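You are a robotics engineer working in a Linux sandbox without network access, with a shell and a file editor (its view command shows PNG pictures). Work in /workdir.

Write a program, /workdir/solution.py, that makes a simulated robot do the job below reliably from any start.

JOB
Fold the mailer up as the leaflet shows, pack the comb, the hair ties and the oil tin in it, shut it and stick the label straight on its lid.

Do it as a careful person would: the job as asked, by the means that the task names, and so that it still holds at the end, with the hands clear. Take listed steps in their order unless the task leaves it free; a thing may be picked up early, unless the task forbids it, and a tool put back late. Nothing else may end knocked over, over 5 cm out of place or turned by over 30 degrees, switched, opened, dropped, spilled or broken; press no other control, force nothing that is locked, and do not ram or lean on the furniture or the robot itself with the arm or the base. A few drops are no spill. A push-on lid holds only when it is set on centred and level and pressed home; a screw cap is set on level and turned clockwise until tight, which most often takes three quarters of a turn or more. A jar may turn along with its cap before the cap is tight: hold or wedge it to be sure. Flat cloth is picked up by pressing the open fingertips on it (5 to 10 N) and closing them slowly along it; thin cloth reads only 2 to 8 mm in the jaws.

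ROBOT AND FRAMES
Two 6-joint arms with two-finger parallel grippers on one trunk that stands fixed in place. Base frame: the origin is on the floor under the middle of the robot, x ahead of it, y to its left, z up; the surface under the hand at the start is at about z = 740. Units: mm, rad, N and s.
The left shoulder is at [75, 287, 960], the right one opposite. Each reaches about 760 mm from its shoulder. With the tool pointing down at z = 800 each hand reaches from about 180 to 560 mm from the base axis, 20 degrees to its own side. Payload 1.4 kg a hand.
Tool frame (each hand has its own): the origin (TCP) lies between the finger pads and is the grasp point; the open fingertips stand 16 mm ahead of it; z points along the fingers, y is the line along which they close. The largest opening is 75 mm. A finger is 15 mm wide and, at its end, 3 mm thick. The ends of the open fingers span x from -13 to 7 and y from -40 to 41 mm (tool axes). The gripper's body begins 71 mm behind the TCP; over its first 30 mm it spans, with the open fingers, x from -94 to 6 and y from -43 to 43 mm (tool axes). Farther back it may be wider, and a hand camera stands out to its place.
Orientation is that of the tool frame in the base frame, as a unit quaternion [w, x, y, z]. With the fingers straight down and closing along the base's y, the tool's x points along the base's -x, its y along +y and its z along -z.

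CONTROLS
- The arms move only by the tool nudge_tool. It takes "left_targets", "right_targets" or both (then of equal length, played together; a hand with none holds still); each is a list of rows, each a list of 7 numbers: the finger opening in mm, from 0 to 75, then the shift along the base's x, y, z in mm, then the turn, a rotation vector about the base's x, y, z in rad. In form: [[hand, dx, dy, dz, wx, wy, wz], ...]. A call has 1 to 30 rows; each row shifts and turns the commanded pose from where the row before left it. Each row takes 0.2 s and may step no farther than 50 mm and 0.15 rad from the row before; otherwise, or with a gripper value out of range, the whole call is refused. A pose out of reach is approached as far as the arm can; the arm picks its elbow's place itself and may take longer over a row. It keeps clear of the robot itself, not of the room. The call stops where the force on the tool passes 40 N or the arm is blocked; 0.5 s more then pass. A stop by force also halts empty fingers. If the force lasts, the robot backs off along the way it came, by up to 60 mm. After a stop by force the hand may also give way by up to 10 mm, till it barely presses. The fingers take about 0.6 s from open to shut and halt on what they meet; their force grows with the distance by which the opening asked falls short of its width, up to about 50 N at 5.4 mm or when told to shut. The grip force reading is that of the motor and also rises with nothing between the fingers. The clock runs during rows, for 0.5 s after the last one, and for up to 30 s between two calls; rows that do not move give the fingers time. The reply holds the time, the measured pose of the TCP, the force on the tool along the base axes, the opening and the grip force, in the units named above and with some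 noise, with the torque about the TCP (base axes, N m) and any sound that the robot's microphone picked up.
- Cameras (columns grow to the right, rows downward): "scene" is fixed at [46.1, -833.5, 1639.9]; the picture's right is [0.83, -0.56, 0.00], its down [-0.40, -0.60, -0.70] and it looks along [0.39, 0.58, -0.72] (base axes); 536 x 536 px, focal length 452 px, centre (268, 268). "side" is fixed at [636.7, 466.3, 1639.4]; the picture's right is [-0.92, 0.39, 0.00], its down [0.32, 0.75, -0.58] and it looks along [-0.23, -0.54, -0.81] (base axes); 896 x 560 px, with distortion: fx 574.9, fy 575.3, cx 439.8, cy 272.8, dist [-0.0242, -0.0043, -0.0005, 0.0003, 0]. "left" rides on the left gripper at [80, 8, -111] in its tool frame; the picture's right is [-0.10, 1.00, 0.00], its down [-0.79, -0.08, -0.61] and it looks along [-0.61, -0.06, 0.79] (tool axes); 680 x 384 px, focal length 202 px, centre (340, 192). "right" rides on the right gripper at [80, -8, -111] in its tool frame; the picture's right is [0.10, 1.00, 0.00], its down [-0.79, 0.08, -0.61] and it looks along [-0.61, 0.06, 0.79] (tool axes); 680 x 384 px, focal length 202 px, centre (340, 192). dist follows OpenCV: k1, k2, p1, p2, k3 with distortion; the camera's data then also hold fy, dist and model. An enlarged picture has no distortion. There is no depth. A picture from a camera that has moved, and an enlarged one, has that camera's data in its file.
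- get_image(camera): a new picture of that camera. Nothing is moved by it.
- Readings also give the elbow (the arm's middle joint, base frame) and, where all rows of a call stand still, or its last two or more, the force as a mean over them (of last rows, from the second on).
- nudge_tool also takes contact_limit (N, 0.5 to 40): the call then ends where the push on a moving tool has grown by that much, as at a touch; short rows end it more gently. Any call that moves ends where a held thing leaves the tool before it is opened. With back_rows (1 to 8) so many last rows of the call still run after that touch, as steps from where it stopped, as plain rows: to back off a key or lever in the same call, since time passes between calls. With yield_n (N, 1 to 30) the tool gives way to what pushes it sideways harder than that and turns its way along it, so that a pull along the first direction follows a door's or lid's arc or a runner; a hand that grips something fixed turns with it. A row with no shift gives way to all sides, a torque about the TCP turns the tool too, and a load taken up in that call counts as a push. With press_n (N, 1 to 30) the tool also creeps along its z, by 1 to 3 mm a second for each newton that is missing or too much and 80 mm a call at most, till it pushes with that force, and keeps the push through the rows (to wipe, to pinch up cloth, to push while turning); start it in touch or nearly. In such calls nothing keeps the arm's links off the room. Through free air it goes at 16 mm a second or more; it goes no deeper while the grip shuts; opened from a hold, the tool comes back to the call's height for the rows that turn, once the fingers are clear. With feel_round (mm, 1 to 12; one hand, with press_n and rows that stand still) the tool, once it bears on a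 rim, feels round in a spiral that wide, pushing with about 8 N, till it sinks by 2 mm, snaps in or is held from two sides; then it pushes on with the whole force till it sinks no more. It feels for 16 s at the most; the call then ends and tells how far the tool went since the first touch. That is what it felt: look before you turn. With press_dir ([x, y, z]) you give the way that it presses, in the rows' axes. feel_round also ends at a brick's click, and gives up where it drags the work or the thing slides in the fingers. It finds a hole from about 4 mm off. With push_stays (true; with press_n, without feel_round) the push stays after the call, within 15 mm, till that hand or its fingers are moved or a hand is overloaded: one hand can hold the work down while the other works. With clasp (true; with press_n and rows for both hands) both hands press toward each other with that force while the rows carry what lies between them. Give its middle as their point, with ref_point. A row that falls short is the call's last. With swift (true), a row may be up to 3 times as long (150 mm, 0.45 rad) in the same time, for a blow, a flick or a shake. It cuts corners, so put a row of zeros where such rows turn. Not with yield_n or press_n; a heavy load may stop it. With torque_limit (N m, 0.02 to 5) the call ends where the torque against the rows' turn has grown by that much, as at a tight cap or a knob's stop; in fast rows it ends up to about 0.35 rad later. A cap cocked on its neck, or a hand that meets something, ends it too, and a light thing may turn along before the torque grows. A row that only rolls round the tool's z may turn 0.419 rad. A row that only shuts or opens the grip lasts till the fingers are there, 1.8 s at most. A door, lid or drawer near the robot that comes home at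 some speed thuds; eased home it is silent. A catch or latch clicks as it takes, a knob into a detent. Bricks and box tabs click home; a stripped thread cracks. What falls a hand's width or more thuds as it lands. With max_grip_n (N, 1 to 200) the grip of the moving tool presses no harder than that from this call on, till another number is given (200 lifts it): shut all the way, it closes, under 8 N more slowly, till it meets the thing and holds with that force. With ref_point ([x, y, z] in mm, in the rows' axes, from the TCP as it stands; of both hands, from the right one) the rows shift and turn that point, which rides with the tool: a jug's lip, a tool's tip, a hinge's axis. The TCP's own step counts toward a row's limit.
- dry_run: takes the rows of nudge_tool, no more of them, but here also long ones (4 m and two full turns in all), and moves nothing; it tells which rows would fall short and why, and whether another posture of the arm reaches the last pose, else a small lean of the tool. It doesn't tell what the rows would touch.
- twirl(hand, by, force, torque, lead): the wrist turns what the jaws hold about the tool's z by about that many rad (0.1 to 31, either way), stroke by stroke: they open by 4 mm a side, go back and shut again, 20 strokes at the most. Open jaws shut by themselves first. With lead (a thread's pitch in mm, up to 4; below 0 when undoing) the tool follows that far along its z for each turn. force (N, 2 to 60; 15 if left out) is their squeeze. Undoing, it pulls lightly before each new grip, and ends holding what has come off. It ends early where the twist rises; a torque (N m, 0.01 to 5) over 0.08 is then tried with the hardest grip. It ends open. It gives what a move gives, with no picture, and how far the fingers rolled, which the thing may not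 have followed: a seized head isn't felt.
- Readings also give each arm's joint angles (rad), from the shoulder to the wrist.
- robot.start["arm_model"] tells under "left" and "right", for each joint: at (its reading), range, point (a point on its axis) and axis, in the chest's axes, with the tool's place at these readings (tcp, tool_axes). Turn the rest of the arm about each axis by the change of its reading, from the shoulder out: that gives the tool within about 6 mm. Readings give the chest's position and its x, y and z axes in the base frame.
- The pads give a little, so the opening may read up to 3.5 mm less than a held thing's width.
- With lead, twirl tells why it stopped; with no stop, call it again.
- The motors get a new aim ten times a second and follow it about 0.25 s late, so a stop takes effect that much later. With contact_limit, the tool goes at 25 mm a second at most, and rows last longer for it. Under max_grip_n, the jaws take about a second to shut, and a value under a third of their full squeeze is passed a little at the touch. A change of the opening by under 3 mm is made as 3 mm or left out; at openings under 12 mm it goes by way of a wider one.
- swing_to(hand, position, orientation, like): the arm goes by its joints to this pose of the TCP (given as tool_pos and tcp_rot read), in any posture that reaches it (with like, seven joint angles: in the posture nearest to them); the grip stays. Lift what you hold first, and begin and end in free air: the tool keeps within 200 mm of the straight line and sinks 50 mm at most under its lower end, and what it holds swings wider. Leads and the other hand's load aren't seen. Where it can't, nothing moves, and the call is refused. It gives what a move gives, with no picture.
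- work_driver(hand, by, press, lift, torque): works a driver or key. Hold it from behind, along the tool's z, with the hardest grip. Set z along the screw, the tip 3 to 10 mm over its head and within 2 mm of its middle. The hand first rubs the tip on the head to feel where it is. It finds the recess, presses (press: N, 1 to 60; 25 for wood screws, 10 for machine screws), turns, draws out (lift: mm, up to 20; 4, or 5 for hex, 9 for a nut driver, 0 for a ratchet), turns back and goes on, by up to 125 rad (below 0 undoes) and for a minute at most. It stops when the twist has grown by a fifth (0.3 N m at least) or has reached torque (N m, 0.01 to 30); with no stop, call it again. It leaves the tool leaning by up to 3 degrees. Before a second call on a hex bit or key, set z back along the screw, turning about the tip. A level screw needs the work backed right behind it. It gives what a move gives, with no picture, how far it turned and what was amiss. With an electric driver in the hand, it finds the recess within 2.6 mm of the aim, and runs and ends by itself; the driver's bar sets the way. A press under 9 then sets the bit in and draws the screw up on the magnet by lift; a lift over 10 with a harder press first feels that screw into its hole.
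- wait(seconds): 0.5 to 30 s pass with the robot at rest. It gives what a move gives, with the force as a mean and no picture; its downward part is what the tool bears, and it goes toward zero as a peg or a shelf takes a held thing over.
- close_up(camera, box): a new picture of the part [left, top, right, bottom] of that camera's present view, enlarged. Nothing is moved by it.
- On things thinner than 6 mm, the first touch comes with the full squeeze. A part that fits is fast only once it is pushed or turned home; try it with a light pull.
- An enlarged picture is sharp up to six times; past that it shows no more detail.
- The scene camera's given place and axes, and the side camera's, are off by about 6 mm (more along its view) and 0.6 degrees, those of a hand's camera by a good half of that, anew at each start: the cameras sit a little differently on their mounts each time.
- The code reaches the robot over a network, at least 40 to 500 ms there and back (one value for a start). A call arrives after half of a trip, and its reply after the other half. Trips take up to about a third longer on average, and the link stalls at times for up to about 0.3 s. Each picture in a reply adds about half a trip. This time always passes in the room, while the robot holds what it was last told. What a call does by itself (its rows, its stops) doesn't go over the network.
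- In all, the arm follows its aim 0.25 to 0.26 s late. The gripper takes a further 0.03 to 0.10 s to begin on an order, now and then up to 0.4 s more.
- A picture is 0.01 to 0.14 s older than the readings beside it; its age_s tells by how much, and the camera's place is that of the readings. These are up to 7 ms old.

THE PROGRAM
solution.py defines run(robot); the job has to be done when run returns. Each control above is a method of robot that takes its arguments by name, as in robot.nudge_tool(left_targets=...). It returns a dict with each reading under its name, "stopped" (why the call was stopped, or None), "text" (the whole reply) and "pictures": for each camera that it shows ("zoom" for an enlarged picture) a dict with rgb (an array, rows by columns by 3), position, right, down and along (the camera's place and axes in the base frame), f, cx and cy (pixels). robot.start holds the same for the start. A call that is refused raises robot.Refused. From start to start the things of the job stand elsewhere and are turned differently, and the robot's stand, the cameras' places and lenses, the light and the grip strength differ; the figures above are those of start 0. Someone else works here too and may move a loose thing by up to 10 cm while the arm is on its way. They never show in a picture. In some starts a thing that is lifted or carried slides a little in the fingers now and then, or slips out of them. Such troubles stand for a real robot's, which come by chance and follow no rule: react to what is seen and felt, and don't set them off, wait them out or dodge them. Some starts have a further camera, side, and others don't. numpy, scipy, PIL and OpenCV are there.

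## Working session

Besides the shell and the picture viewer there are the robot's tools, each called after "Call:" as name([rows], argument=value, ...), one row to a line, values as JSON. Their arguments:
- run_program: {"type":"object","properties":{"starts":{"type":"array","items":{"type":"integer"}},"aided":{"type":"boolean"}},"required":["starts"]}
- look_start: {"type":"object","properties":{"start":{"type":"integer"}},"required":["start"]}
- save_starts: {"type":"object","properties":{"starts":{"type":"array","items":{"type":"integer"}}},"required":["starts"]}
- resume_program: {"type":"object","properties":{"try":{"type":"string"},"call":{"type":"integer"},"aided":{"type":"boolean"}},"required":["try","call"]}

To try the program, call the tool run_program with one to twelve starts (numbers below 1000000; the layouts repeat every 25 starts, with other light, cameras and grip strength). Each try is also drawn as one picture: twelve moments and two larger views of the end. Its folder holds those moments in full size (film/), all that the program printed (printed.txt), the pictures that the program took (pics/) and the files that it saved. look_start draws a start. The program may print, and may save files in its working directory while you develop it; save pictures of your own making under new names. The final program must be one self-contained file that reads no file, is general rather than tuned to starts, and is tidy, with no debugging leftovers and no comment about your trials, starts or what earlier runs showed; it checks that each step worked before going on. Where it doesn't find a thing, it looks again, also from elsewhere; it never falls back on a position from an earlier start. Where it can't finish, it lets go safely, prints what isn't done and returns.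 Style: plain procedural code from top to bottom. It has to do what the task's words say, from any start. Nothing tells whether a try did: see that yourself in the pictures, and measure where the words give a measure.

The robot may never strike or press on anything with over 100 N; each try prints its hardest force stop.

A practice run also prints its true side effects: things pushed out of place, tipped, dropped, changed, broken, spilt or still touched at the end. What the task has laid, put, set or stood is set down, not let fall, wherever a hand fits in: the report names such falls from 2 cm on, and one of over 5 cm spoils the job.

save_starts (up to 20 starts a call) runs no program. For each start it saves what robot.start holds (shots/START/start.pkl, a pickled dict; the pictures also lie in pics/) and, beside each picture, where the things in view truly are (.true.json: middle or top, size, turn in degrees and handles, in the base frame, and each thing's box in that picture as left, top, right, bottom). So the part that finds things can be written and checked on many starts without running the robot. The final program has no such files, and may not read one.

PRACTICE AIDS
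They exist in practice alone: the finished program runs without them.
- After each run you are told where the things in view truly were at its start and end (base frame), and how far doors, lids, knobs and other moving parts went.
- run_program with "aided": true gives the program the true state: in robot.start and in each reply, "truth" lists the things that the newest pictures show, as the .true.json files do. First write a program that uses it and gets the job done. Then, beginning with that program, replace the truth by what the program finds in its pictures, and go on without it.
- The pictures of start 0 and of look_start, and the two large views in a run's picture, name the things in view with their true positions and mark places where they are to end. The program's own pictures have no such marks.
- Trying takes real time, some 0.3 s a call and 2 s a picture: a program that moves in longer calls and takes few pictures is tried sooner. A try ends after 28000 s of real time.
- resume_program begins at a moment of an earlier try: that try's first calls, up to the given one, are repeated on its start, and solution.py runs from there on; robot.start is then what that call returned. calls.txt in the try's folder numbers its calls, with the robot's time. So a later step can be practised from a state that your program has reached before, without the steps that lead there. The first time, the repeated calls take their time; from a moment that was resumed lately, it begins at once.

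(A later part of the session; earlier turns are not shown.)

Call:
run_program(starts=[702,709,713,716,717,719,721,724], aided=true)

```text
start 702: the program ran to its end; ended at 1173 s after 755 calls; force stops 1, the hardest at 40 N; side effects: kit ties broken; kit comb was dropped, not set down; kit ties was dropped, not set down; comb was let fall 15 cm into its place; hair ties was let fall 13 cm into its place; picture: runs/095_start702/film.png
truly, at the start (base frame, mm): mailer middle [301.0, -119.0, 741.0], turned -90.0 degrees; comb middle [474.0, 108.0, 748.0], turned 161.0 degrees; mailer inside top [305.0, -119.0, 743.0], turned -90.0 degrees; hair ties middle [429.0, 211.0, 748.0], turned 128.0 degrees; oil tin middle [624.0, 78.0, 749.0], turned 109.0 degrees; label middle [447.0, -386.0, 815.0], turned -57.0 degrees; mailer left inner wall middle [300.0, 83.0, 741.0], turned to 0.0 degrees (shut 90.0, open 0.0); mailer left wall top middle [300.0, 48.0, 741.0], turned to 0.0 degrees (shut 90.0, open 0.0); mailer left outer wall middle [300.0, 12.0, 741.0], turned to -0.0 degrees (shut 90.0, open 0.0); mailer front wall middle [210.0, -120.0, 741.0], turned to 0.0 degrees (shut 90.0, open 0.0); mailer back wall middle [393.0, -118.0, 741.0], turned to -0.0 degrees (shut 90.0, open 0.0); mailer right outer wall middle [302.0, -250.0, 741.0], turned to -0.0 degrees (shut 90.0, open 0.0); mailer left back ear middle [391.0, 3.0, 741.0], turned to 0.0 degrees (shut 90.0, open 0.0); mailer left front ear middle [210.0, 1.0, 741.0], turned to -0.0 degrees (shut 90.0, open 0.0); mailer right front ear middle [212.0, -241.0, 741.0], turned to -0.0 degrees (shut 90.0, open 0.0); mailer right back ear middle [393.0, -240.0, 741.0], turned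 to 0.0 degrees (shut 90.0, open 0.0)
truly, at the end (base frame, mm): mailer middle [405.0, 336.0, 741.0], turned 4.0 degrees; comb middle [424.0, 386.0, 763.0], turned -176.0 degrees; mailer inside top [405.0, 340.0, 743.0], turned 4.0 degrees; hair ties middle [436.0, 332.0, 751.0], turned -179.0 degrees; oil tin middle [413.0, 459.0, 749.0], turned 142.0 degrees; label middle [447.0, -386.0, 815.0], turned -57.0 degrees; mailer left lid wing middle [290.0, 391.0, 864.0], turned to -1.2 degrees (shut 90.0, open 0.0); mailer tuck flap middle [401.0, 402.0, 950.0], turned to -1.3 degrees (shut 90.0, open 0.0); mailer left wall top middle [310.0, 329.0, 807.0], turned to 83.9 degrees (shut 90.0, open 0.0); mailer lid middle [401.0, 398.0, 864.0], turned to -1.3 degrees (shut 90.0, open 0.0); mailer left outer wall middle [307.0, 329.0, 774.0], turned to 89.6 degrees (shut 90.0, open 0.0); mailer left inner wall middle [314.0, 329.0, 775.0], turned to 95.4 degrees (shut 90.0, open 0.0); mailer left back ear middle [308.0, 362.0, 773.0], turned to 89.5 degrees (shut 90.0, open 0.0); mailer left front ear middle [313.0, 296.0, 773.0], turned to 89.5 degrees (shut 90.0, open 0.0); mailer back wall middle [401.0, 395.0, 774.0], turned to 88.9 degrees (shut 90.0, open 0.0); mailer front wall middle [409.0, 276.0, 774.0], turned to 89.3 degrees (shut 90.0, open 0.0)
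truly, parts that move: mailer left inner wall turns from 90 (shut) to 0 (open) degrees: 0 at the start, 0 to 112 on the way, 95.4 at the end; mailer left wall top turns from 90 (shut) to 0 (open) degrees: 0 at the start, 0 to 98.7 on the way, 83.9 at the end; mailer left outer wall turns from 90 (shut) to 0 (open) degrees: -0 at the start, -0 to 90.4 on the way, 89.6 at the end; mailer front wall turns from 90 (shut) to 0 (open) degrees: 0 at the start, 0 to 148.7 on the way, 89.3 at the end; mailer back wall turns from 90 (shut) to 0 (open) degrees: -0 at the start, -0.2 to 148.8 on the way, 88.9 at the end; mailer right outer wall turns from 90 (shut) to 0 (open) degrees: -0 at the start, -0 to 90.4 on the way, 89.6 at the end; mailer left back ear turns from 90 (shut) to 0 (open) degrees: 0 at the start, -30.9 to 145.7 on the way, 89.5 at the end; mailer left front ear turns from 90 (shut) to 0 (open) degrees: -0 at the start, -28.9 to 151.3 on the way, 89.5 at the end
The right hand stays where it is: the right hand cannot reach its work.
Stopped: the hair ties is not to be seen. Not done: packing, the wings, shutting the lid, laying the label, pressing the label down.

start 709: the program ran to its end; ended at 1536 s after 764 calls; force stops 0; side effects: kit ties broken; kit comb broken; kit ties was dropped, not set down; hair ties was let fall 6 cm into its place; picture: runs/095_start709/film.png
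truly, at the start (base frame, mm): mailer middle [404.0, -16.0, 741.0], turned 54.0 degrees; comb middle [534.0, 286.0, 748.0], turned 29.0 degrees; mailer inside top [401.0, -14.0, 743.0], turned 54.0 degrees; hair ties middle [685.0, 111.0, 748.0], turned -109.0 degrees; oil tin middle [349.0, 300.0, 749.0], turned -69.0 degrees; label middle [373.0, -297.0, 815.0], turned -101.0 degrees; mailer right lid wing middle [324.0, 181.0, 741.0], turned to 0.0 degrees (shut 90.0, open 0.0); mailer right back ear middle [404.0, 135.0, 741.0], turned to 0.0 degrees (shut 90.0, open 0.0); mailer lid middle [258.0, 92.0, 741.0], turned to -0.0 degrees (shut 90.0, open 0.0); mailer tuck flap middle [189.0, 143.0, 741.0], turned to -0.0 degrees (shut 90.0, open 0.0); label feeder middle [415.0, -306.0, 777.0], turned -101.0 degrees; mailer back wall middle [331.0, 38.0, 741.0], turned to -0.0 degrees (shut 90.0, open 0.0); mailer right outer wall middle [482.0, 89.0, 741.0], turned to -0.0 degrees (shut 90.0, open 0.0); mailer right wall top middle [503.0, 118.0, 741.0], turned to 0.0 degrees (shut 90.0, open 0.0); mailer right inner wall middle [524.0, 147.0, 741.0], turned to 0.0 degrees (shut 90.0, open 0.0); mailer left lid wing middle [192.0, 3.0, 741.0], turned to 0.0 degrees (shut 90.0, open 0.0)
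truly, at the end (base frame, mm): mailer middle [409.0, 12.0, 741.0], turned -51.0 degrees; comb middle [437.0, 47.0, 760.0], turned -49.0 degrees; mailer inside top [412.0, 14.0, 743.0], turned -51.0 degrees; hair ties middle [397.0, -2.0, 751.0], turned 126.0 degrees; oil tin middle [352.0, 44.0, 752.0], turned -163.0 degrees; label middle [373.0, -297.0, 815.0], turned -101.0 degrees; mailer lid middle [457.0, 51.0, 864.0], turned to -1.5 degrees (shut 90.0, open 0.0); mailer left wall top middle [349.0, 85.0, 807.0], turned to 89.2 degrees (shut 90.0, open 0.0); mailer left lid wing middle [387.0, 138.0, 864.0], turned to -0.2 degrees (shut 90.0, open 0.0); mailer tuck flap middle [461.0, 54.0, 950.0], turned to 0.0 degrees (shut 90.0, open 0.0); mailer left inner wall middle [351.0, 82.0, 775.0], turned to 90.2 degrees (shut 90.0, open 0.0); mailer left outer wall middle [346.0, 88.0, 774.0], turned to 89.6 degrees (shut 90.0, open 0.0); mailer left back ear middle [374.0, 106.0, 773.0], turned to 89.5 degrees (shut 90.0, open 0.0); mailer left front ear middle [323.0, 64.0, 773.0], turned to 89.5 degrees (shut 90.0, open 0.0); mailer back wall middle [455.0, 49.0, 774.0], turned to 88.9 degrees (shut 90.0, open 0.0); mailer front wall middle [363.0, -26.0, 774.0], turned to 89.1 degrees (shut 90.0, open 0.0)
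truly, parts that move: mailer right lid wing turns from 90 (shut) to 0 (open) degrees: 0 at the start, 0 to 1.2 on the way, 0.8 at the end; mailer right back ear turns from 90 (shut) to 0 (open) degrees: 0 at the start, -27.4 to 147.7 on the way, 89.5 at the end; mailer lid turns from 90 (shut) to 0 (open) degrees: -0 at the start, -4.2 to 5 on the way, -1.5 at the end; mailer tuck flap turns from 90 (shut) to 0 (open) degrees: -0 at the start, -0 to 0.2 on the way, 0 at the end; mailer back wall turns from 90 (shut) to 0 (open) degrees: -0 at the start, -0 to 147.4 on the way, 88.9 at the end; mailer right outer wall turns from 90 (shut) to 0 (open) degrees: -0 at the start, -0.1 to 90.4 on the way, 89.5 at the end; mailer right wall top turns from 90 (shut) to 0 (open) degrees: 0 at the start, 0 to 99.6 on the way, 89.6 at the end; mailer right inner wall turns from 90 (shut) to 0 (open) degrees: 0 at the start, -0.3 to 111.4 on the way, 89.8 at the end

start 713: the program ran to its end; ended at 1125 s after 691 calls; force stops 0; side effects: kit comb was dropped, not set down; kit ties was dropped, not set down; kit oil was dropped, not set down; comb was let fall 6 cm into its place; hair ties was let fall 6 cm into its place; oil tin was let fall 7 cm into its place; picture: runs/095_start713/film.png
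truly, at the start (base frame, mm): mailer middle [308.0, 137.0, 741.0], turned -122.0 degrees; comb middle [667.0, 275.0, 748.0], turned -27.0 degrees; mailer inside top [311.0, 135.0, 743.0], turned -122.0 degrees; hair ties middle [625.0, 391.0, 748.0], turned 176.0 degrees; oil tin middle [351.0, 429.0, 749.0], turned -60.0 degrees; label middle [506.0, -213.0, 815.0], turned -126.0 degrees; mailer right outer wall middle [237.0, 26.0, 741.0], turned to -0.0 degrees (shut 90.0, open 0.0); mailer right wall top middle [218.0, -4.0, 741.0], turned to 0.0 degrees (shut 90.0, open 0.0); mailer right back ear middle [319.0, -14.0, 741.0], turned to 0.0 degrees (shut 90.0, open 0.0); mailer right inner wall middle [199.0, -34.0, 741.0], turned to 0.0 degrees (shut 90.0, open 0.0); mailer right front ear middle [166.0, 83.0, 741.0], turned to -0.0 degrees (shut 90.0, open 0.0); mailer left front ear middle [297.0, 288.0, 741.0], turned to -0.0 degrees (shut 90.0, open 0.0); mailer back wall middle [385.0, 88.0, 741.0], turned to -0.0 degrees (shut 90.0, open 0.0); mailer left outer wall middle [378.0, 247.0, 741.0], turned to -0.0 degrees (shut 90.0, open 0.0); mailer left wall top middle [397.0, 278.0, 741.0], turned to 0.0 degrees (shut 90.0, open 0.0); mailer front wall middle [231.0, 186.0, 741.0], turned to 0.0 degrees (shut 90.0, open 0.0)
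truly, at the end (base frame, mm): mailer middle [417.0, 19.0, 741.0], turned -47.0 degrees; comb middle [441.0, 48.0, 751.0], turned -47.0 degrees; mailer inside top [420.0, 21.0, 743.0], turned -47.0 degrees; hair ties middle [431.0, -24.0, 751.0], turned 137.0 degrees; oil tin middle [379.0, 15.0, 752.0], turned -161.0 degrees; label middle [506.0, -213.0, 815.0], turned -126.0 degrees; mailer lid middle [462.0, 60.0, 864.0], turned to -0.9 degrees (shut 90.0, open 0.0); mailer left lid wing middle [386.0, 141.0, 865.0], turned to 1.2 degrees (shut 90.0, open 0.0); mailer left wall top middle [353.0, 88.0, 806.0], turned to 93.0 degrees (shut 90.0, open 0.0); mailer tuck flap middle [464.0, 62.0, 950.0], turned to -0.2 degrees (shut 90.0, open 0.0); mailer left inner wall middle [355.0, 86.0, 774.0], turned to 86.3 degrees (shut 90.0, open 0.0); mailer left outer wall middle [350.0, 91.0, 774.0], turned to 89.6 degrees (shut 90.0, open 0.0); mailer left front ear middle [329.0, 66.0, 773.0], turned to 89.5 degrees (shut 90.0, open 0.0); mailer left back ear middle [377.0, 111.0, 773.0], turned to 89.5 degrees (shut 90.0, open 0.0); mailer front wall middle [374.0, -22.0, 774.0], turned to 89.2 degrees (shut 90.0, open 0.0); mailer back wall middle [461.0, 59.0, 774.0], turned to 89.5 degrees (shut 90.0, open 0.0)
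truly, parts that move: mailer right outer wall turns from 90 (shut) to 0 (open) degrees: -0 at the start, -0.1 to 90.4 on the way, 89.6 at the end; mailer right wall top turns from 90 (shut) to 0 (open) degrees: 0 at the start, 0 to 99.5 on the way, 92.5 at the end; mailer right back ear turns from 90 (shut) to 0 (open) degrees: 0 at the start, -28.9 to 149.9 on the way, 89.5 at the end; mailer right inner wall turns from 90 (shut) to 0 (open) degrees: 0 at the start, -0.1 to 111.2 on the way, 86.8 at the end; mailer right front ear turns from 90 (shut) to 0 (open) degrees: -0 at the start, -30.7 to 154.1 on the way, 89.5 at the end; mailer left front ear turns from 90 (shut) to 0 (open) degrees: -0 at the start, -30.7 to 151.4 on the way, 89.5 at the end; mailer back wall turns from 90 (shut) to 0 (open) degrees: -0 at the start, -0.1 to 148.4 on the way, 89.5 at the end; mailer left outer wall turns from 90 (shut) to 0 (open) degrees: -0 at the start, -0 to 90.4 on the way, 89.6 at the end

start 716: the program ran to its end; ended at 1219 s after 624 calls; force stops 0; side effects: kit comb was dropped, not set down; kit ties was dropped, not set down; kit oil was dropped, not set down; comb was let fall 8 cm into its place; hair ties was let fall 8 cm into its place; oil tin was let fall 5 cm into its place; picture: runs/095_start716/film.png
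truly, at the start (base frame, mm): mailer middle [338.0, -102.0, 741.0], turned -83.0 degrees; comb middle [498.0, 144.0, 748.0], turned -156.0 degrees; mailer inside top [342.0, -102.0, 743.0], turned -83.0 degrees; hair ties middle [356.0, 193.0, 748.0], turned 5.0 degrees; oil tin middle [628.0, 67.0, 749.0], turned 13.0 degrees; label middle [379.0, -437.0, 815.0], turned -67.0 degrees; mailer front wall middle [247.0, -114.0, 741.0], turned to 0.0 degrees (shut 90.0, open 0.0); mailer right front ear middle [264.0, -234.0, 741.0], turned to -0.0 degrees (shut 90.0, open 0.0); mailer right outer wall middle [354.0, -232.0, 741.0], turned to -0.0 degrees (shut 90.0, open 0.0); mailer back wall middle [429.0, -91.0, 741.0], turned to -0.0 degrees (shut 90.0, open 0.0); mailer right wall top middle [359.0, -268.0, 741.0], turned to 0.0 degrees (shut 90.0, open 0.0); mailer right back ear middle [443.0, -211.0, 741.0], turned to 0.0 degrees (shut 90.0, open 0.0); mailer left front ear middle [233.0, 6.0, 741.0], turned to -0.0 degrees (shut 90.0, open 0.0); mailer left outer wall middle [321.0, 28.0, 741.0], turned to -0.0 degrees (shut 90.0, open 0.0); mailer right inner wall middle [363.0, -303.0, 741.0], turned to 0.0 degrees (shut 90.0, open 0.0); mailer left wall top middle [317.0, 63.0, 741.0], turned to 0.0 degrees (shut 90.0, open 0.0)
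truly, at the end (base frame, mm): mailer middle [423.0, 5.0, 741.0], turned -49.0 degrees; comb middle [443.0, 40.0, 751.0], turned 131.0 degrees; mailer inside top [426.0, 8.0, 743.0], turned -49.0 degrees; hair ties middle [386.0, -2.0, 751.0], turned -49.0 degrees; oil tin middle [371.0, 44.0, 765.0], turned -20.0 degrees; label middle [379.0, -437.0, 815.0], turned -67.0 degrees; mailer lid middle [469.0, 45.0, 864.0], turned to -1.1 degrees (shut 90.0, open 0.0); mailer left lid wing middle [397.0, 130.0, 865.0], turned to 0.1 degrees (shut 90.0, open 0.0); mailer left wall top middle [361.0, 78.0, 806.0], turned to 90.5 degrees (shut 90.0, open 0.0); mailer tuck flap middle [471.0, 46.0, 950.0], turned to 0.0 degrees (shut 90.0, open 0.0); mailer left inner wall middle [364.0, 75.0, 774.0], turned to 88.9 degrees (shut 90.0, open 0.0); mailer left outer wall middle [359.0, 80.0, 774.0], turned to 89.6 degrees (shut 90.0, open 0.0); mailer left front ear middle [336.0, 56.0, 773.0], turned to 89.5 degrees (shut 90.0, open 0.0); mailer left back ear middle [386.0, 99.0, 773.0], turned to 89.5 degrees (shut 90.0, open 0.0); mailer front wall middle [378.0, -33.0, 774.0], turned to 89.4 degrees (shut 90.0, open 0.0); mailer back wall middle [468.0, 44.0, 774.0], turned to 89.6 degrees (shut 90.0, open 0.0)
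truly, parts that move: mailer front wall turns from 90 (shut) to 0 (open) degrees: 0 at the start, 0 to 148.6 on the way, 89.4 at the end; mailer right front ear turns from 90 (shut) to 0 (open) degrees: -0 at the start, -28.7 to 151.9 on the way, 89.5 at the end; mailer right outer wall turns from 90 (shut) to 0 (open) degrees: -0 at the start, -0 to 90.4 on the way, 89.6 at the end; mailer back wall turns from 90 (shut) to 0 (open) degrees: -0 at the start, -0.1 to 147.4 on the way, 89.6 at the end; mailer right wall top turns from 90 (shut) to 0 (open) degrees: 0 at the start, -0.2 to 99.3 on the way, 93 at the end; mailer right back ear turns from 90 (shut) to 0 (open) degrees: 0 at the start, -27.4 to 148.4 on the way, 89.5 at the end; mailer left front ear turns from 90 (shut) to 0 (open) degrees: -0 at the start, -28.7 to 152.7 on the way, 89.5 at the end; mailer left outer wall turns from 90 (shut) to 0 (open) degrees: -0 at the start, -0 to 90.4 on the way, 89.6 at the end

start 717: the program ran to its end; ended at 1267 s after 672 calls; force stops 0; side effects: kit comb was dropped, not set down; kit ties was dropped, not set down; comb was let fall 8 cm into its place; hair ties was let fall 6 cm into its place; picture: runs/095_start717/film.png
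truly, at the start (base frame, mm): mailer middle [250.0, -3.0, 741.0], turned -86.0 degrees; comb middle [478.0, 421.0, 748.0], turned 42.0 degrees; mailer inside top [254.0, -3.0, 743.0], turned -86.0 degrees; hair ties middle [452.0, 268.0, 748.0], turned -3.0 degrees; oil tin middle [627.0, 221.0, 749.0], turned -142.0 degrees; label middle [502.0, -307.0, 815.0], turned -88.0 degrees; mailer back wall middle [341.0, 3.0, 741.0], turned to -0.0 degrees (shut 90.0, open 0.0); mailer left back ear middle [332.0, 124.0, 741.0], turned to 0.0 degrees (shut 90.0, open 0.0); mailer right outer wall middle [259.0, -134.0, 741.0], turned to -0.0 degrees (shut 90.0, open 0.0); mailer right back ear middle [348.0, -118.0, 741.0], turned to 0.0 degrees (shut 90.0, open 0.0); mailer left inner wall middle [236.0, 199.0, 741.0], turned to 0.0 degrees (shut 90.0, open 0.0); mailer left wall top middle [239.0, 164.0, 741.0], turned to 0.0 degrees (shut 90.0, open 0.0); mailer left lid wing middle [424.0, 121.0, 741.0], turned to 0.0 degrees (shut 90.0, open 0.0); mailer front wall middle [159.0, -9.0, 741.0], turned to 0.0 degrees (shut 90.0, open 0.0); mailer left outer wall middle [241.0, 128.0, 741.0], turned to -0.0 degrees (shut 90.0, open 0.0); mailer right wall top middle [262.0, -169.0, 741.0], turned to 0.0 degrees (shut 90.0, open 0.0)
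truly, at the end (base frame, mm): mailer middle [422.0, 26.0, 741.0], turned -46.0 degrees; comb middle [444.0, 56.0, 751.0], turned -46.0 degrees; mailer inside top [425.0, 29.0, 743.0], turned -46.0 degrees; hair ties middle [384.0, 19.0, 751.0], turned -48.0 degrees; oil tin middle [372.0, 54.0, 768.0], turned 167.0 degrees; label middle [502.0, -307.0, 815.0], turned -88.0 degrees; mailer lid middle [465.0, 68.0, 864.0], turned to -0.6 degrees (shut 90.0, open 0.0); mailer left lid wing middle [388.0, 148.0, 865.0], turned to 0.8 degrees (shut 90.0, open 0.0); mailer left wall top middle [356.0, 95.0, 806.0], turned to 92.7 degrees (shut 90.0, open 0.0); mailer tuck flap middle [466.0, 69.0, 950.0], turned to 0.0 degrees (shut 90.0, open 0.0); mailer left inner wall middle [358.0, 92.0, 774.0], turned to 86.6 degrees (shut 90.0, open 0.0); mailer left outer wall middle [353.0, 97.0, 774.0], turned to 89.6 degrees (shut 90.0, open 0.0); mailer left front ear middle [332.0, 72.0, 773.0], turned to 89.5 degrees (shut 90.0, open 0.0); mailer left back ear middle [379.0, 117.0, 773.0], turned to 89.5 degrees (shut 90.0, open 0.0); mailer front wall middle [379.0, -15.0, 774.0], turned to 89.4 degrees (shut 90.0, open 0.0); mailer back wall middle [464.0, 67.0, 774.0], turned to 89.6 degrees (shut 90.0, open 0.0)
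truly, parts that move: mailer back wall turns from 90 (shut) to 0 (open) degrees: -0 at the start, -0.1 to 148 on the way, 89.6 at the end; mailer left back ear turns from 90 (shut) to 0 (open) degrees: 0 at the start, -27.8 to 149.2 on the way, 89.5 at the end; mailer right outer wall turns from 90 (shut) to 0 (open) degrees: -0 at the start, -0.1 to 90.4 on the way, 89.6 at the end; mailer right back ear turns from 90 (shut) to 0 (open) degrees: 0 at the start, -27.8 to 149.6 on the way, 89.5 at the end; mailer left inner wall turns from 90 (shut) to 0 (open) degrees: 0 at the start, 0 to 109.9 on the way, 86.6 at the end; mailer left wall top turns from 90 (shut) to 0 (open) degrees: 0 at the start, 0 to 99.5 on the way, 92.7 at the end; mailer left lid wing turns from 90 (shut) to 0 (open) degrees: 0 at the start, -4.2 to 21.8 on the way, 0.8 at the end; mailer front wall turns from 90 (shut) to 0 (open) degrees: 0 at the start, 0 to 148.9 on the way, 89.4 at the end

start 719: the program ran to its end; ended at 198 s after 146 calls; force stops 0; side effects: none; picture: runs/095_start719/film.png
truly, at the start (base frame, mm): mailer middle [327.0, -105.0, 741.0], turned -90.0 degrees; comb middle [544.0, 324.0, 748.0], turned -63.0 degrees; mailer inside top [331.0, -105.0, 743.0], turned -90.0 degrees; hair ties middle [359.0, 296.0, 748.0], turned 179.0 degrees; oil tin middle [495.0, 170.0, 749.0], turned -13.0 degrees; label middle [491.0, -329.0, 815.0], turned -103.0 degrees; mailer front wall middle [236.0, -106.0, 741.0], turned to 0.0 degrees (shut 90.0, open 0.0); mailer back wall middle [419.0, -105.0, 741.0], turned to -0.0 degrees (shut 90.0, open 0.0); mailer left outer wall middle [327.0, 26.0, 741.0], turned to -0.0 degrees (shut 90.0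, open 0.0); mailer right outer wall middle [328.0, -236.0, 741.0], turned to -0.0 degrees (shut 90.0, open 0.0); mailer left front ear middle [237.0, 15.0, 741.0], turned to -0.0 degrees (shut 90.0, open 0.0); mailer right front ear middle [238.0, -227.0, 741.0], turned to -0.0 degrees (shut 90.0, open 0.0); mailer left back ear middle [417.0, 16.0, 741.0], turned to 0.0 degrees (shut 90.0, open 0.0); mailer right back ear middle [418.0, -226.0, 741.0], turned to 0.0 degrees (shut 90.0, open 0.0); mailer left wall top middle [327.0, 61.0, 741.0], turned to 0.0 degrees (shut 90.0, open 0.0); mailer right wall top middle [328.0, -272.0, 741.0], turned to 0.0 degrees (shut 90.0, open 0.0)
truly, at the end (base frame, mm): mailer middle [327.0, -105.0, 741.0], turned -90.0 degrees; comb middle [550.0, 447.0, 748.0], turned 9.0 degrees; mailer inside top [331.0, -105.0, 743.0], turned -90.0 degrees; hair ties middle [348.0, 452.0, 748.0], turned -171.0 degrees; oil tin middle [497.0, 172.0, 749.0], turned -13.0 degrees; label middle [491.0, -329.0, 815.0], turned -103.0 degrees; mailer right inner wall middle [328.0, -307.0, 741.0], turned to 0.0 degrees (shut 90.0, open 0.0); mailer right wall top middle [328.0, -272.0, 741.0], turned to 0.0 degrees (shut 90.0, open 0.0); mailer right outer wall middle [328.0, -236.0, 741.0], turned to -0.0 degrees (shut 90.0, open 0.0); mailer right front ear middle [238.0, -227.0, 741.0], turned to -0.0 degrees (shut 90.0, open 0.0); mailer right back ear middle [418.0, -226.0, 741.0], turned to 0.0 degrees (shut 90.0, open 0.0); mailer front wall middle [236.0, -106.0, 741.0], turned to 0.0 degrees (shut 90.0, open 0.0); mailer left inner wall middle [326.0, 97.0, 741.0], turned to 0.0 degrees (shut 90.0, open 0.0); label feeder middle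 [533.0, -339.0, 777.0], turned -103.0 degrees; mailer back wall middle [419.0, -105.0, 741.0], turned to -0.0 degrees (shut 90.0, open 0.0); mailer right lid wing middle [510.0, -216.0, 741.0], turned to 0.0 degrees (shut 90.0, open 0.0)
truly, parts that move: mailer front wall turns from 90 (shut) to 0 (open) degrees: 0 at the start, 0 to 0 on the way, 0 at the end; mailer back wall turns from 90 (shut) to 0 (open) degrees: -0 at the start, -0 to -0 on the way, -0 at the end; mailer left outer wall turns from 90 (shut) to 0 (open) degrees: -0 at the start, -0 to -0 on the way, -0 at the end; mailer right outer wall turns from 90 (shut) to 0 (open) degrees: -0 at the start, -0 to -0 on the way, -0 at the end; mailer left front ear turns from 90 (shut) to 0 (open) degrees: -0 at the start, -0 to -0 on the way, -0 at the end; mailer right front ear turns from 90 (shut) to 0 (open) degrees: -0 at the start, -0 to -0 on the way, -0 at the end; mailer left back ear turns from 90 (shut) to 0 (open) degrees: 0 at the start, 0 to 0 on the way, 0 at the end; mailer right back ear turns from 90 (shut) to 0 (open) degrees: 0 at the start, 0 to 0 on the way, 0 at the end
Stopped: there is no room to put the oil tin aside. Not done: putting the goods aside, the front wall, the back wall, the right side, the left side, packing, the wings, shutting the lid, laying the label, pressing the label down.

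start 721: the program ran to its end; ended at 1301 s after 766 calls; force stops 1, the hardest at 40 N; side effects: kit ties broken; kit comb was dropped, not set down; kit ties was dropped, not set down; comb was let fall 16 cm into its place; hair ties was let fall 14 cm into its place; picture: runs/095_start721/film.png
truly, at the start (base frame, mm): mailer middle [316.0, -50.0, 741.0], turned -116.0 degrees; comb middle [577.0, 112.0, 748.0], turned -125.0 degrees; mailer inside top [319.0, -51.0, 743.0], turned -116.0 degrees; hair ties middle [326.0, 265.0, 748.0], turned -70.0 degrees; oil tin middle [526.0, 315.0, 749.0], turned -68.0 degrees; label middle [344.0, -419.0, 815.0], turned -76.0 degrees; mailer right outer wall middle [258.0, -167.0, 741.0], turned to -0.0 degrees (shut 90.0, open 0.0); mailer back wall middle [398.0, -90.0, 741.0], turned to -0.0 degrees (shut 90.0, open 0.0); mailer right back ear middle [344.0, -198.0, 741.0], turned to 0.0 degrees (shut 90.0, open 0.0); mailer right wall top middle [243.0, -200.0, 741.0], turned to 0.0 degrees (shut 90.0, open 0.0); mailer front wall middle [234.0, -10.0, 741.0], turned to 0.0 degrees (shut 90.0, open 0.0); mailer right front ear middle [182.0, -119.0, 741.0], turned to -0.0 degrees (shut 90.0, open 0.0); mailer right inner wall middle [227.0, -231.0, 741.0], turned to 0.0 degrees (shut 90.0, open 0.0); mailer lid middle [479.0, -129.0, 741.0], turned to -0.0 degrees (shut 90.0, open 0.0); mailer right lid wing middle [430.0, -229.0, 741.0], turned to 0.0 degrees (shut 90.0, open 0.0); mailer left front ear middle [288.0, 99.0, 741.0], turned to -0.0 degrees (shut 90.0, open 0.0)
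truly, at the end (base frame, mm): mailer middle [259.0, 454.0, 741.0], turned 8.0 degrees; comb middle [283.0, 481.0, 751.0], turned -172.0 degrees; mailer inside top [259.0, 458.0, 743.0], turned 8.0 degrees; hair ties middle [294.0, 437.0, 751.0], turned 21.0 degrees; oil tin middle [416.0, 511.0, 749.0], turned -105.0 degrees; label middle [344.0, -419.0, 815.0], turned -76.0 degrees; mailer tuck flap middle [250.0, 520.0, 950.0], turned to -0.7 degrees (shut 90.0, open 0.0); mailer front wall middle [267.0, 395.0, 774.0], turned to 89.4 degrees (shut 90.0, open 0.0); mailer lid middle [251.0, 516.0, 864.0], turned to -1.5 degrees (shut 90.0, open 0.0); mailer right wall top middle [354.0, 467.0, 807.0], turned to 81.4 degrees (shut 90.0, open 0.0); mailer right front ear middle [358.0, 434.0, 773.0], turned to 89.5 degrees (shut 90.0, open 0.0); mailer right lid wing middle [361.0, 531.0, 864.0], turned to 0.3 degrees (shut 90.0, open 0.0); mailer left wall top middle [165.0, 441.0, 807.0], turned to 81.6 degrees (shut 90.0, open 0.0); mailer right inner wall middle [350.0, 466.0, 776.0], turned to 97.9 degrees (shut 90.0, open 0.0); mailer right outer wall middle [357.0, 467.0, 774.0], turned to 89.6 degrees (shut 90.0, open 0.0); mailer left front ear middle [170.0, 408.0, 773.0], turned to 89.5 degrees (shut 90.0, open 0.0)
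truly, parts that move: mailer right outer wall turns from 90 (shut) to 0 (open) degrees: -0 at the start, -0 to 90.4 on the way, 89.6 at the end; mailer back wall turns from 90 (shut) to 0 (open) degrees: -0 at the start, -0.1 to 150.1 on the way, 89 at the end; mailer right back ear turns from 90 (shut) to 0 (open) degrees: 0 at the start, -36.8 to 148.1 on the way, 89.5 at the end; mailer right wall top turns from 90 (shut) to 0 (open) degrees: 0 at the start, -0.4 to 99.8 on the way, 81.4 at the end; mailer front wall turns from 90 (shut) to 0 (open) degrees: 0 at the start, 0 to 149.9 on the way, 89.4 at the end; mailer right front ear turns from 90 (shut) to 0 (open) degrees: -0 at the start, -34.3 to 148.9 on the way, 89.5 at the end; mailer right inner wall turns from 90 (shut) to 0 (open) degrees: 0 at the start, -0.1 to 110.8 on the way, 97.9 at the end; mailer lid turns from 90 (shut) to 0 (open) degrees: -0 at the start, -4.5 to 3.9 on the way, -1.5 at the end
Stopped: the hair ties is not to be seen. Not done: packing, the wings, shutting the lid, laying the label, pressing the label down.

start 724: the program ran to its end; ended at 1204 s after 733 calls; force stops 0; side effects: kit comb was dropped, not set down; kit ties was dropped, not set down; kit oil was dropped, not set down; comb was let fall 8 cm into its place; hair ties was let fall 6 cm into its place; oil tin was let fall 6 cm into its place; picture: runs/095_start724/film.png
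truly, at the start (base frame, mm): mailer middle [494.0, 80.0, 741.0], turned 149.0 degrees; comb middle [629.0, 298.0, 748.0], turned 102.0 degrees; mailer inside top [492.0, 77.0, 743.0], turned 149.0 degrees; hair ties middle [372.0, 415.0, 748.0], turned 171.0 degrees; oil tin middle [713.0, 153.0, 749.0], turned -74.0 degrees; label middle [554.0, -303.0, 815.0], turned -91.0 degrees; mailer right lid wing middle [306.0, -20.0, 741.0], turned to 0.0 degrees (shut 90.0, open 0.0); mailer right inner wall middle [320.0, 183.0, 741.0], turned to 0.0 degrees (shut 90.0, open 0.0); mailer right wall top middle [351.0, 165.0, 741.0], turned to 0.0 degrees (shut 90.0, open 0.0); mailer right outer wall middle [381.0, 147.0, 741.0], turned to -0.0 degrees (shut 90.0, open 0.0); mailer right back ear middle [344.0, 64.0, 741.0], turned to 0.0 degrees (shut 90.0, open 0.0); mailer right front ear middle [436.0, 220.0, 741.0], turned to -0.0 degrees (shut 90.0, open 0.0); mailer lid middle [402.0, -76.0, 741.0], turned to -0.0 degrees (shut 90.0, open 0.0); mailer tuck flap middle [358.0, -150.0, 741.0], turned to -0.0 degrees (shut 90.0, open 0.0); mailer back wall middle [448.0, 1.0, 741.0], turned to -0.0 degrees (shut 90.0, open 0.0); mailer left lid wing middle [497.0, -133.0, 741.0], turned to 0.0 degrees (shut 90.0, open 0.0)
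truly, at the end (base frame, mm): mailer middle [431.0, 15.0, 741.0], turned -47.0 degrees; comb middle [450.0, 49.0, 751.0], turned 133.0 degrees; mailer inside top [434.0, 17.0, 743.0], turned -47.0 degrees; hair ties middle [388.0, 14.0, 751.0], turned 132.0 degrees; oil tin middle [382.0, 45.0, 768.0], turned -121.0 degrees; label middle [554.0, -303.0, 815.0], turned -91.0 degrees; mailer lid middle [476.0, 57.0, 864.0], turned to -1.4 degrees (shut 90.0, open 0.0); mailer left wall top middle [366.0, 84.0, 806.0], turned to 93.7 degrees (shut 90.0, open 0.0); mailer left lid wing middle [398.0, 137.0, 865.0], turned to 2.6 degrees (shut 90.0, open 0.0); mailer tuck flap middle [478.0, 59.0, 950.0], turned to -0.0 degrees (shut 90.0, open 0.0); mailer left inner wall middle [368.0, 81.0, 774.0], turned to 85.6 degrees (shut 90.0, open 0.0); mailer left outer wall middle [363.0, 86.0, 774.0], turned to 89.6 degrees (shut 90.0, open 0.0); mailer left front ear middle [342.0, 61.0, 773.0], turned to 89.5 degrees (shut 90.0, open 0.0); mailer left back ear middle [390.0, 106.0, 773.0], turned to 89.5 degrees (shut 90.0, open 0.0); mailer front wall middle [388.0, -26.0, 774.0], turned to 89.4 degrees (shut 90.0, open 0.0); mailer back wall middle [474.0, 55.0, 774.0], turned to 89.6 degrees (shut 90.0, open 0.0)
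truly, parts that move: mailer right lid wing turns from 90 (shut) to 0 (open) degrees: 0 at the start, 0 to 1.3 on the way, 0.9 at the end; mailer right inner wall turns from 90 (shut) to 0 (open) degrees: 0 at the start, 0 to 108 on the way, 98.4 at the end; mailer right wall top turns from 90 (shut) to 0 (open) degrees: 0 at the start, -0.6 to 99.7 on the way, 80.9 at the end; mailer right outer wall turns from 90 (shut) to 0 (open) degrees: -0 at the start, -0 to 90.4 on the way, 89.6 at the end; mailer right back ear turns from 90 (shut) to 0 (open) degrees: 0 at the start, -27.8 to 149.8 on the way, 89.5 at the end; mailer right front ear turns from 90 (shut) to 0 (open) degrees: -0 at the start, -28.4 to 149.3 on the way, 89.5 at the end; mailer lid turns from 90 (shut) to 0 (open) degrees: -0 at the start, -4.8 to 3.4 on the way, -1.4 at the end; mailer tuck flap turns from 90 (shut) to 0 (open) degrees: -0 at the start, -0 to 0.1 on the way, -0 at the end
```

```bash
cd /workdir; python3 tools/log.py 095_start719 'putting the goods aside' | cut -c1-170 | grep -v LOOK | head -40; for s in 702 713 717; do python3 tools/log.py 095_start$s packing | grep -v "LOOK\|PACKED" | sed 's/ o \[[^]]*\]//; s/ [bf]w=[0-9]*//g; s/ [lr][iw][wt]=[0-9]*//g' | cut -c1-130 | head -42; done
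```

```text
== 095_start719
68/88 MARK putting the goods aside cpu 9 02:02:36
73/95 FOUND comb [543. 324.] 117 mis 3.5 err [8 2 180] pic 51
78/106 got comb l [-421 223 9] e [0 0 2] F [0 -2 -1] w 39.2 o [1 1 3] B [0 0 0] 
81/112 set comb l [-554 235 8] e [0 -2 2] F [0 0 4] w 39.2 o [1 2 3] B [0 0 0] 
87/115 FOUND comb [541.3 443.9] 9 mis 2.7 err [-3 -9 -1] pic 55
92/119 FOUND hair ties [354.1 296.5] 179 mis 2.3 err [-1 3 -1] pic 59
96/129 got hair ties l [-396 36 7] e [1 1 0] F [1 1 0] w 47.0 o [2 2 4] B [0 0 0] 
99/134 set hair ties l [-557 26 7] e [0 -1 1] F [0 1 4] w 47.0 o [2 2 4] B [0 0 0] 
105/137 FOUND hair ties [343.4 453.6] 10 mis 2.1 err [-3 3 -180] pic 63
110/142 FOUND oil tin [492.6 174.5] 150 mis 0.8 err [2 -1 163] pic 67
114/151 got oil tin l [-274 171 6] e [-1 -1 -1] F [1 0 4] w 51.5 o [2 3 5] B [0 0 0] 
115/152 FAILED clear_table there is no room to put the oil tin aside ['clear_table', 'park', 'put_aside', 'berth']
133/173 FOUND oil tin [494.4 175.7] 157 mis 0.9 err [2 -1 170] pic 75
136/181 got oil tin l [-274 174 7] e [0 1 0] F [0 0 0] w 51.5 o [0 0 -3] B [0 0 0] 
137/182 FAILED clear_table there is no room to put the oil tin aside ['clear_table', 'park', 'put_aside', 'berth']
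== 095_start702
554/905 MARK packing cpu 42 02:18:40
561/913 wall r [58 -62 42] e [0 -1 0] F [1 0 5] w 2.7 B [0 1 1]
563/918 dragged r [57 -62 42] e [-1 -1 0] F [-1 -2 5] w 2.7 B [0 -2 0]
576/932 FOUND comb [553.3 453.6] 10 mis 0.7 err [-4 2 180] pic 291
578/940 got comb l [-238 387 6] e [2 1 -1] F [0 -1 5] w 39.4 B [-1 1 1]
585/950 DROP at -9.4
587/955 TEXT ['heard: thud']
591/961 FLOOR [-8. -4.] 0.0 [40. 120.]
591/961 IN comb [-10 -5 180] 751.0 0
595/969 round l [-5 -5 8] e [1 -1 -2] F [0 0 1] w 50.3 B [-1 1 1]
596/972 again l [-5 -5 7] e [1 -1 -3] F [-1 -1 4] w 39.1 B [0 1 1]
599/977 set l [0 5 8] e [-2 2 -2] F [0 0 5] w 39.1 B [0 1 1]
604/987 pushed l [4 20 12] e [2 0 1] F [2 1 0] w 0.0 B [-1 5 1]
607/991 FLOOR [-3. 39.] 0.0 [126. 34.]
607/991 IN comb [0 38 180] 751.0 0
607/991 IN comb [0 38 180] 751.0 0
613/1000 FOUND hair ties [342. 445.6] 9 mis 2.5 err [-2 5 179] pic 301
619/1012 got hair ties l [-369 225 10] e [0 6 2] F [0 0 0] w 47.3 B [-1 5 1]
626/1023 DROP at -6.5
632/1035 FLOOR [-6. -6.] 0.0 [48. 96.]
632/1035 IN hair ties [-9 -6 180] 759.0 20
636/1043 round l [-4 -6 22] e [0 0 12] F [-3 0 10] w 57.8 B [0 0 1]
637/1050 again l [3 -3 22] e [7 3 12] F [-3 0 8] w 40.5 B [2 0 1]
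641/1056 FLOOR [-8. -4.] 0.0 [48. 80.]
641/1056 IN hair ties [-7 -7 -180] 751.0 0
645/1064 round l [-7 -6 21] e [-1 -2 11] F [-2 -1 9] w 57.5 B [3 3 0]
646/1069 again l [-7 -3 5] e [-1 1 -5] F [0 1 1] w 0.0 B [8 -3 0]
648/1077 TEXT ['heard: crack']
650/1079 FLOOR [19. -51.] 0.0 [14. 114.]
650/1079 IN hair ties [1 -50 -180] 763.0 90
654/1088 round l [23 -24 40] e [2 1 30] F [-5 3 18] w 56.8 B [11 -8 0]
655/1093 again l [20 -26 5] e [-1 -1 -5] F [1 2 4] w 0.0 B [15 -25 2]
671/1125 TEXT ['heard: thud']
684/1131 FAILED pack the hair ties is not to be seen ['pack', 'find']
749/1153 FAILED pack the mailer is not to be seen as it should be ['look', 'insist']
755/1173 IK short right 44.0 [340.8 -39.8 989.5] [43.7 39.1 48.8 86.3 88.5 -3.1]
== 095_start713
548/866 MARK packing cpu 41 02:18:14
555/874 wall r [54 -60 42] e [-4 0 0] F [1 1 4] w 2.6 B [2 -1 -1]
557/879 dragged r [55 -61 42] e [-3 0 0] F [1 0 4] w 2.6 B [3 -1 0]
570/892 FOUND comb [555.6 453. ] 10 mis 0.9 err [-1 2 0] pic 279
574/902 got comb l [-238 386 7] e [2 1 0] F [2 2 0] w 39.0 B [0 -1 0]
581/912 DROP at -18.8
587/924 FLOOR [-12. -4.] 0.0 [40. 108.]
587/924 IN comb [-19 -5 0] 751.0 0
589/929 round l [-9 -5 7] e [1 -1 -3] F [0 0 2] w 50.0 B [0 -1 0]
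590/932 again l [-9 -4 7] e [1 0 -3] F [0 -1 2] w 39.0 B [0 -1 0]
593/937 set l [-1 2 7] e [-3 -1 -3] F [0 0 6] w 39.0 B [0 -1 0]
598/946 pushed l [4 19 13] e [2 -1 2] F [3 0 0] w 0.0 B [2 3 0]
601/950 FLOOR [-6. 39.] 0.0 [34. 116.]
601/950 IN comb [-10 37 0] 751.0 0
601/950 IN comb [-10 37 0] 751.0 0
607/959 FOUND hair ties [347.8 453.3] 10 mis 1.9 err [2 -1 -179] pic 289
611/968 got hair ties l [-372 224 6] e [1 -2 -1] F [1 1 -1] w 47.1 B [2 3 0]
617/977 DROP at 28.7
623/988 FLOOR [22. -6.] 0.0 [48. 84.]
623/988 IN hair ties [27 -7 -179] 751.0 0
627/996 round l [23 -6 20] e [-1 0 10] F [-2 -2 9] w 56.8 B [1 -1 0]
628/1002 again l [28 6 20] e [4 12 10] F [-2 0 8] w 0.9 B [2 -2 0]
632/1008 FLOOR [28. -9.] 0.0 [46. 84.]
632/1008 IN hair ties [28 -18 -179] 751.0 0
635/1015 round l [29 -9 12] e [-1 0 2] F [-1 -1 3] w 57.9 B [6 5 -1]
636/1017 again l [28 -9 8] e [-2 0 -2] F [-1 0 4] w 47.7 B [6 5 -1]
639/1022 set l [28 -13 7] e [-3 0 -3] F [0 1 6] w 47.7 B [6 5 -1]
643/1028 FLOOR [30. -12.] 0.0 [48. 84.]
643/1028 IN hair ties [28 -18 -179] 751.0 0
643/1028 IN hair ties [28 -18 -179] 751.0 0
649/1039 FOUND oil tin [434.8 455.2] 20 mis 0.6 err [-1 -3 92] pic 300
652/1047 got oil tin l [-320 292 7] e [0 1 0] F [0 0 -1] w 51.4 B [6 4 0]
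659/1056 DROP at -42.2
665/1066 FLOOR [-38. -11.] 0.0 [42. 52.]
665/1066 IN oil tin [-42 -8 -94] 760.0 19
669/1074 round l [-38 -11 21] e [-2 0 11] F [-2 -1 16] w 61.6 B [0 -1 0]
670/1081 again l [-32 -8 21] e [4 4 11] F [-3 2 10] w 45.5 B [1 -2 0]
673/1085 FLOOR [-35.5 -14.5] -45.0 [50.9 46.7]
673/1085 IN oil tin [-36 -14 -100] 752.0 0
677/1092 round l [-34 -14 22] e [-1 0 12] F [-3 -1 11] w 60.9 B [1 -2 0]
678/1099 again l [-19 -2 21] e [15 12 11] F [-1 1 8] w 0.0 B [1 -2 0]
== 095_start717
542/998 MARK packing cpu 42 02:20:15
549/1008 wall r [59 -61 41] e [1 0 -1] F [1 0 3] w 2.6 B [0 1 0]
551/1014 dragged r [59 -64 42] e [1 -3 0] F [1 0 3] w 2.6 B [2 -4 0]
564/1030 FOUND comb [552.9 453.8] 10 mis 0.6 err [0 2 0] pic 283
567/1041 got comb l [-240 387 8] e [0 1 1] F [1 2 0] w 39.1 B [0 0 0]
574/1052 DROP at -17.0
576/1058 TEXT ['heard: thud']
580/1065 FLOOR [-10. -8.] 0.0 [40. 112.]
580/1065 IN comb [-18 -7 0] 751.0 0
583/1073 round l [-9 -11 8] e [-1 -3 -2] F [0 0 2] w 49.7 B [1 0 0]
584/1076 again l [-8 -10 8] e [0 -2 -3] F [0 0 4] w 39.6 B [1 0 0]
587/1082 set l [-1 1 8] e [-3 -2 -2] F [0 1 4] w 39.6 B [1 0 0]
592/1093 pushed l [4 16 14] e [2 -4 3] F [2 0 0] w 0.0 B [0 1 0]
595/1098 FLOOR [-6. 38.] 0.0 [36. 120.]
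595/1098 IN comb [-10 37 0] 751.0 0
595/1098 IN comb [-10 37 0] 751.0 0
601/1107 FOUND hair ties [341.9 453.3] 10 mis 0.7 err [0 1 0] pic 293
603/1116 got hair ties l [-376 224 8] e [0 0 1] F [1 0 3] w 47.0 B [1 2 0]
609/1125 DROP at -26.5
615/1139 FLOOR [-28. -8.] 0.0 [48. 76.]
615/1139 IN hair ties [-28 -9 1] 751.0 0
619/1148 round l [-29 -11 21] e [-3 -3 11] F [-4 -1 9] w 57.8 B [1 1 0]
620/1153 again l [-20 -2 19] e [6 6 9] F [-1 0 7] w 0.0 B [2 -1 0]
621/1156 TEXT ["left hand out of reach, approached as far as the arm can: row 1 (row 1: the arm can't take that pose from this pos
625/1161 FLOOR [-27. -14.] 0.0 [48. 74.]
625/1161 IN hair ties [-28 -24 1] 751.0 0
627/1167 round l [-22 -15 18] e [3 -1 8] F [-1 0 6] w 58.1 B [0 2 1]
628/1174 again l [-19 -13 19] e [7 1 9] F [-3 1 11] w 24.7 B [0 3 1]
632/1180 FLOOR [-26. -21.] 0.0 [46. 76.]
632/1180 IN hair ties [-25 -27 0] 751.0 0
636/1189 round l [-17 -23 17] e [7 -2 7] F [-1 0 4] w 57.8 B [-1 -1 4]
637/1196 again l [-13 -23 18] e [11 -2 8] F [0 1 7] w 29.0 B [0 -1 4]
641/1205 FLOOR [-24. -34.] 0.0 [48. 80.]
641/1205 IN hair ties [-23 -32 -2] 751.0 0
641/1205 IN hair ties [-23 -32 -2] 751.0 0
647/1213 FOUND oil tin [435.8 454.4] 1 mis 1.6 err [-1 1 125] pic 305
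649/1222 got oil tin l [-316 296 7] e [0 0 0] F [0 -1 3] w 51.4 B [0 -1 4]
655/1230 DROP at -49.0
661/1243 FLOOR [-39.2 -12. ] 29.7 [57.1 57.8]
661/1243 IN oil tin [-52 -8 -146] 768.0 0
664/1250 round l [-37 -15 21] e [0 -3 11] F [-3 0 10] w 61.9 B [1 0 0]
```

```bash
cd /workdir && cp old/final_094.py solution.py && cat opt.json; ls dev old/dev_094; for f in dev/*.py; do b=$(basename $f); if ! cmp -s $f old/dev_094/$b; then echo "DIFF $b"; fi; done
```

```text
{"halt":0,"drop":1,"stop":"the wings"}
dev:
box.py
cal.py
cal22.py
dbg.py
exp.py
goods.py
j1.py
j2.py
j3.py
j4.py
kin.py
main.py
mot.py
see.py
vis.py

old/dev_094:
box.py
cal.py
cal22.py
dbg.py
exp.py
goods.py
j1.py
j2.py
j3.py
j4.py
kin.py
main.py
mot.py
see.py
vis.py
DIFF j2.py
DIFF j3.py
```

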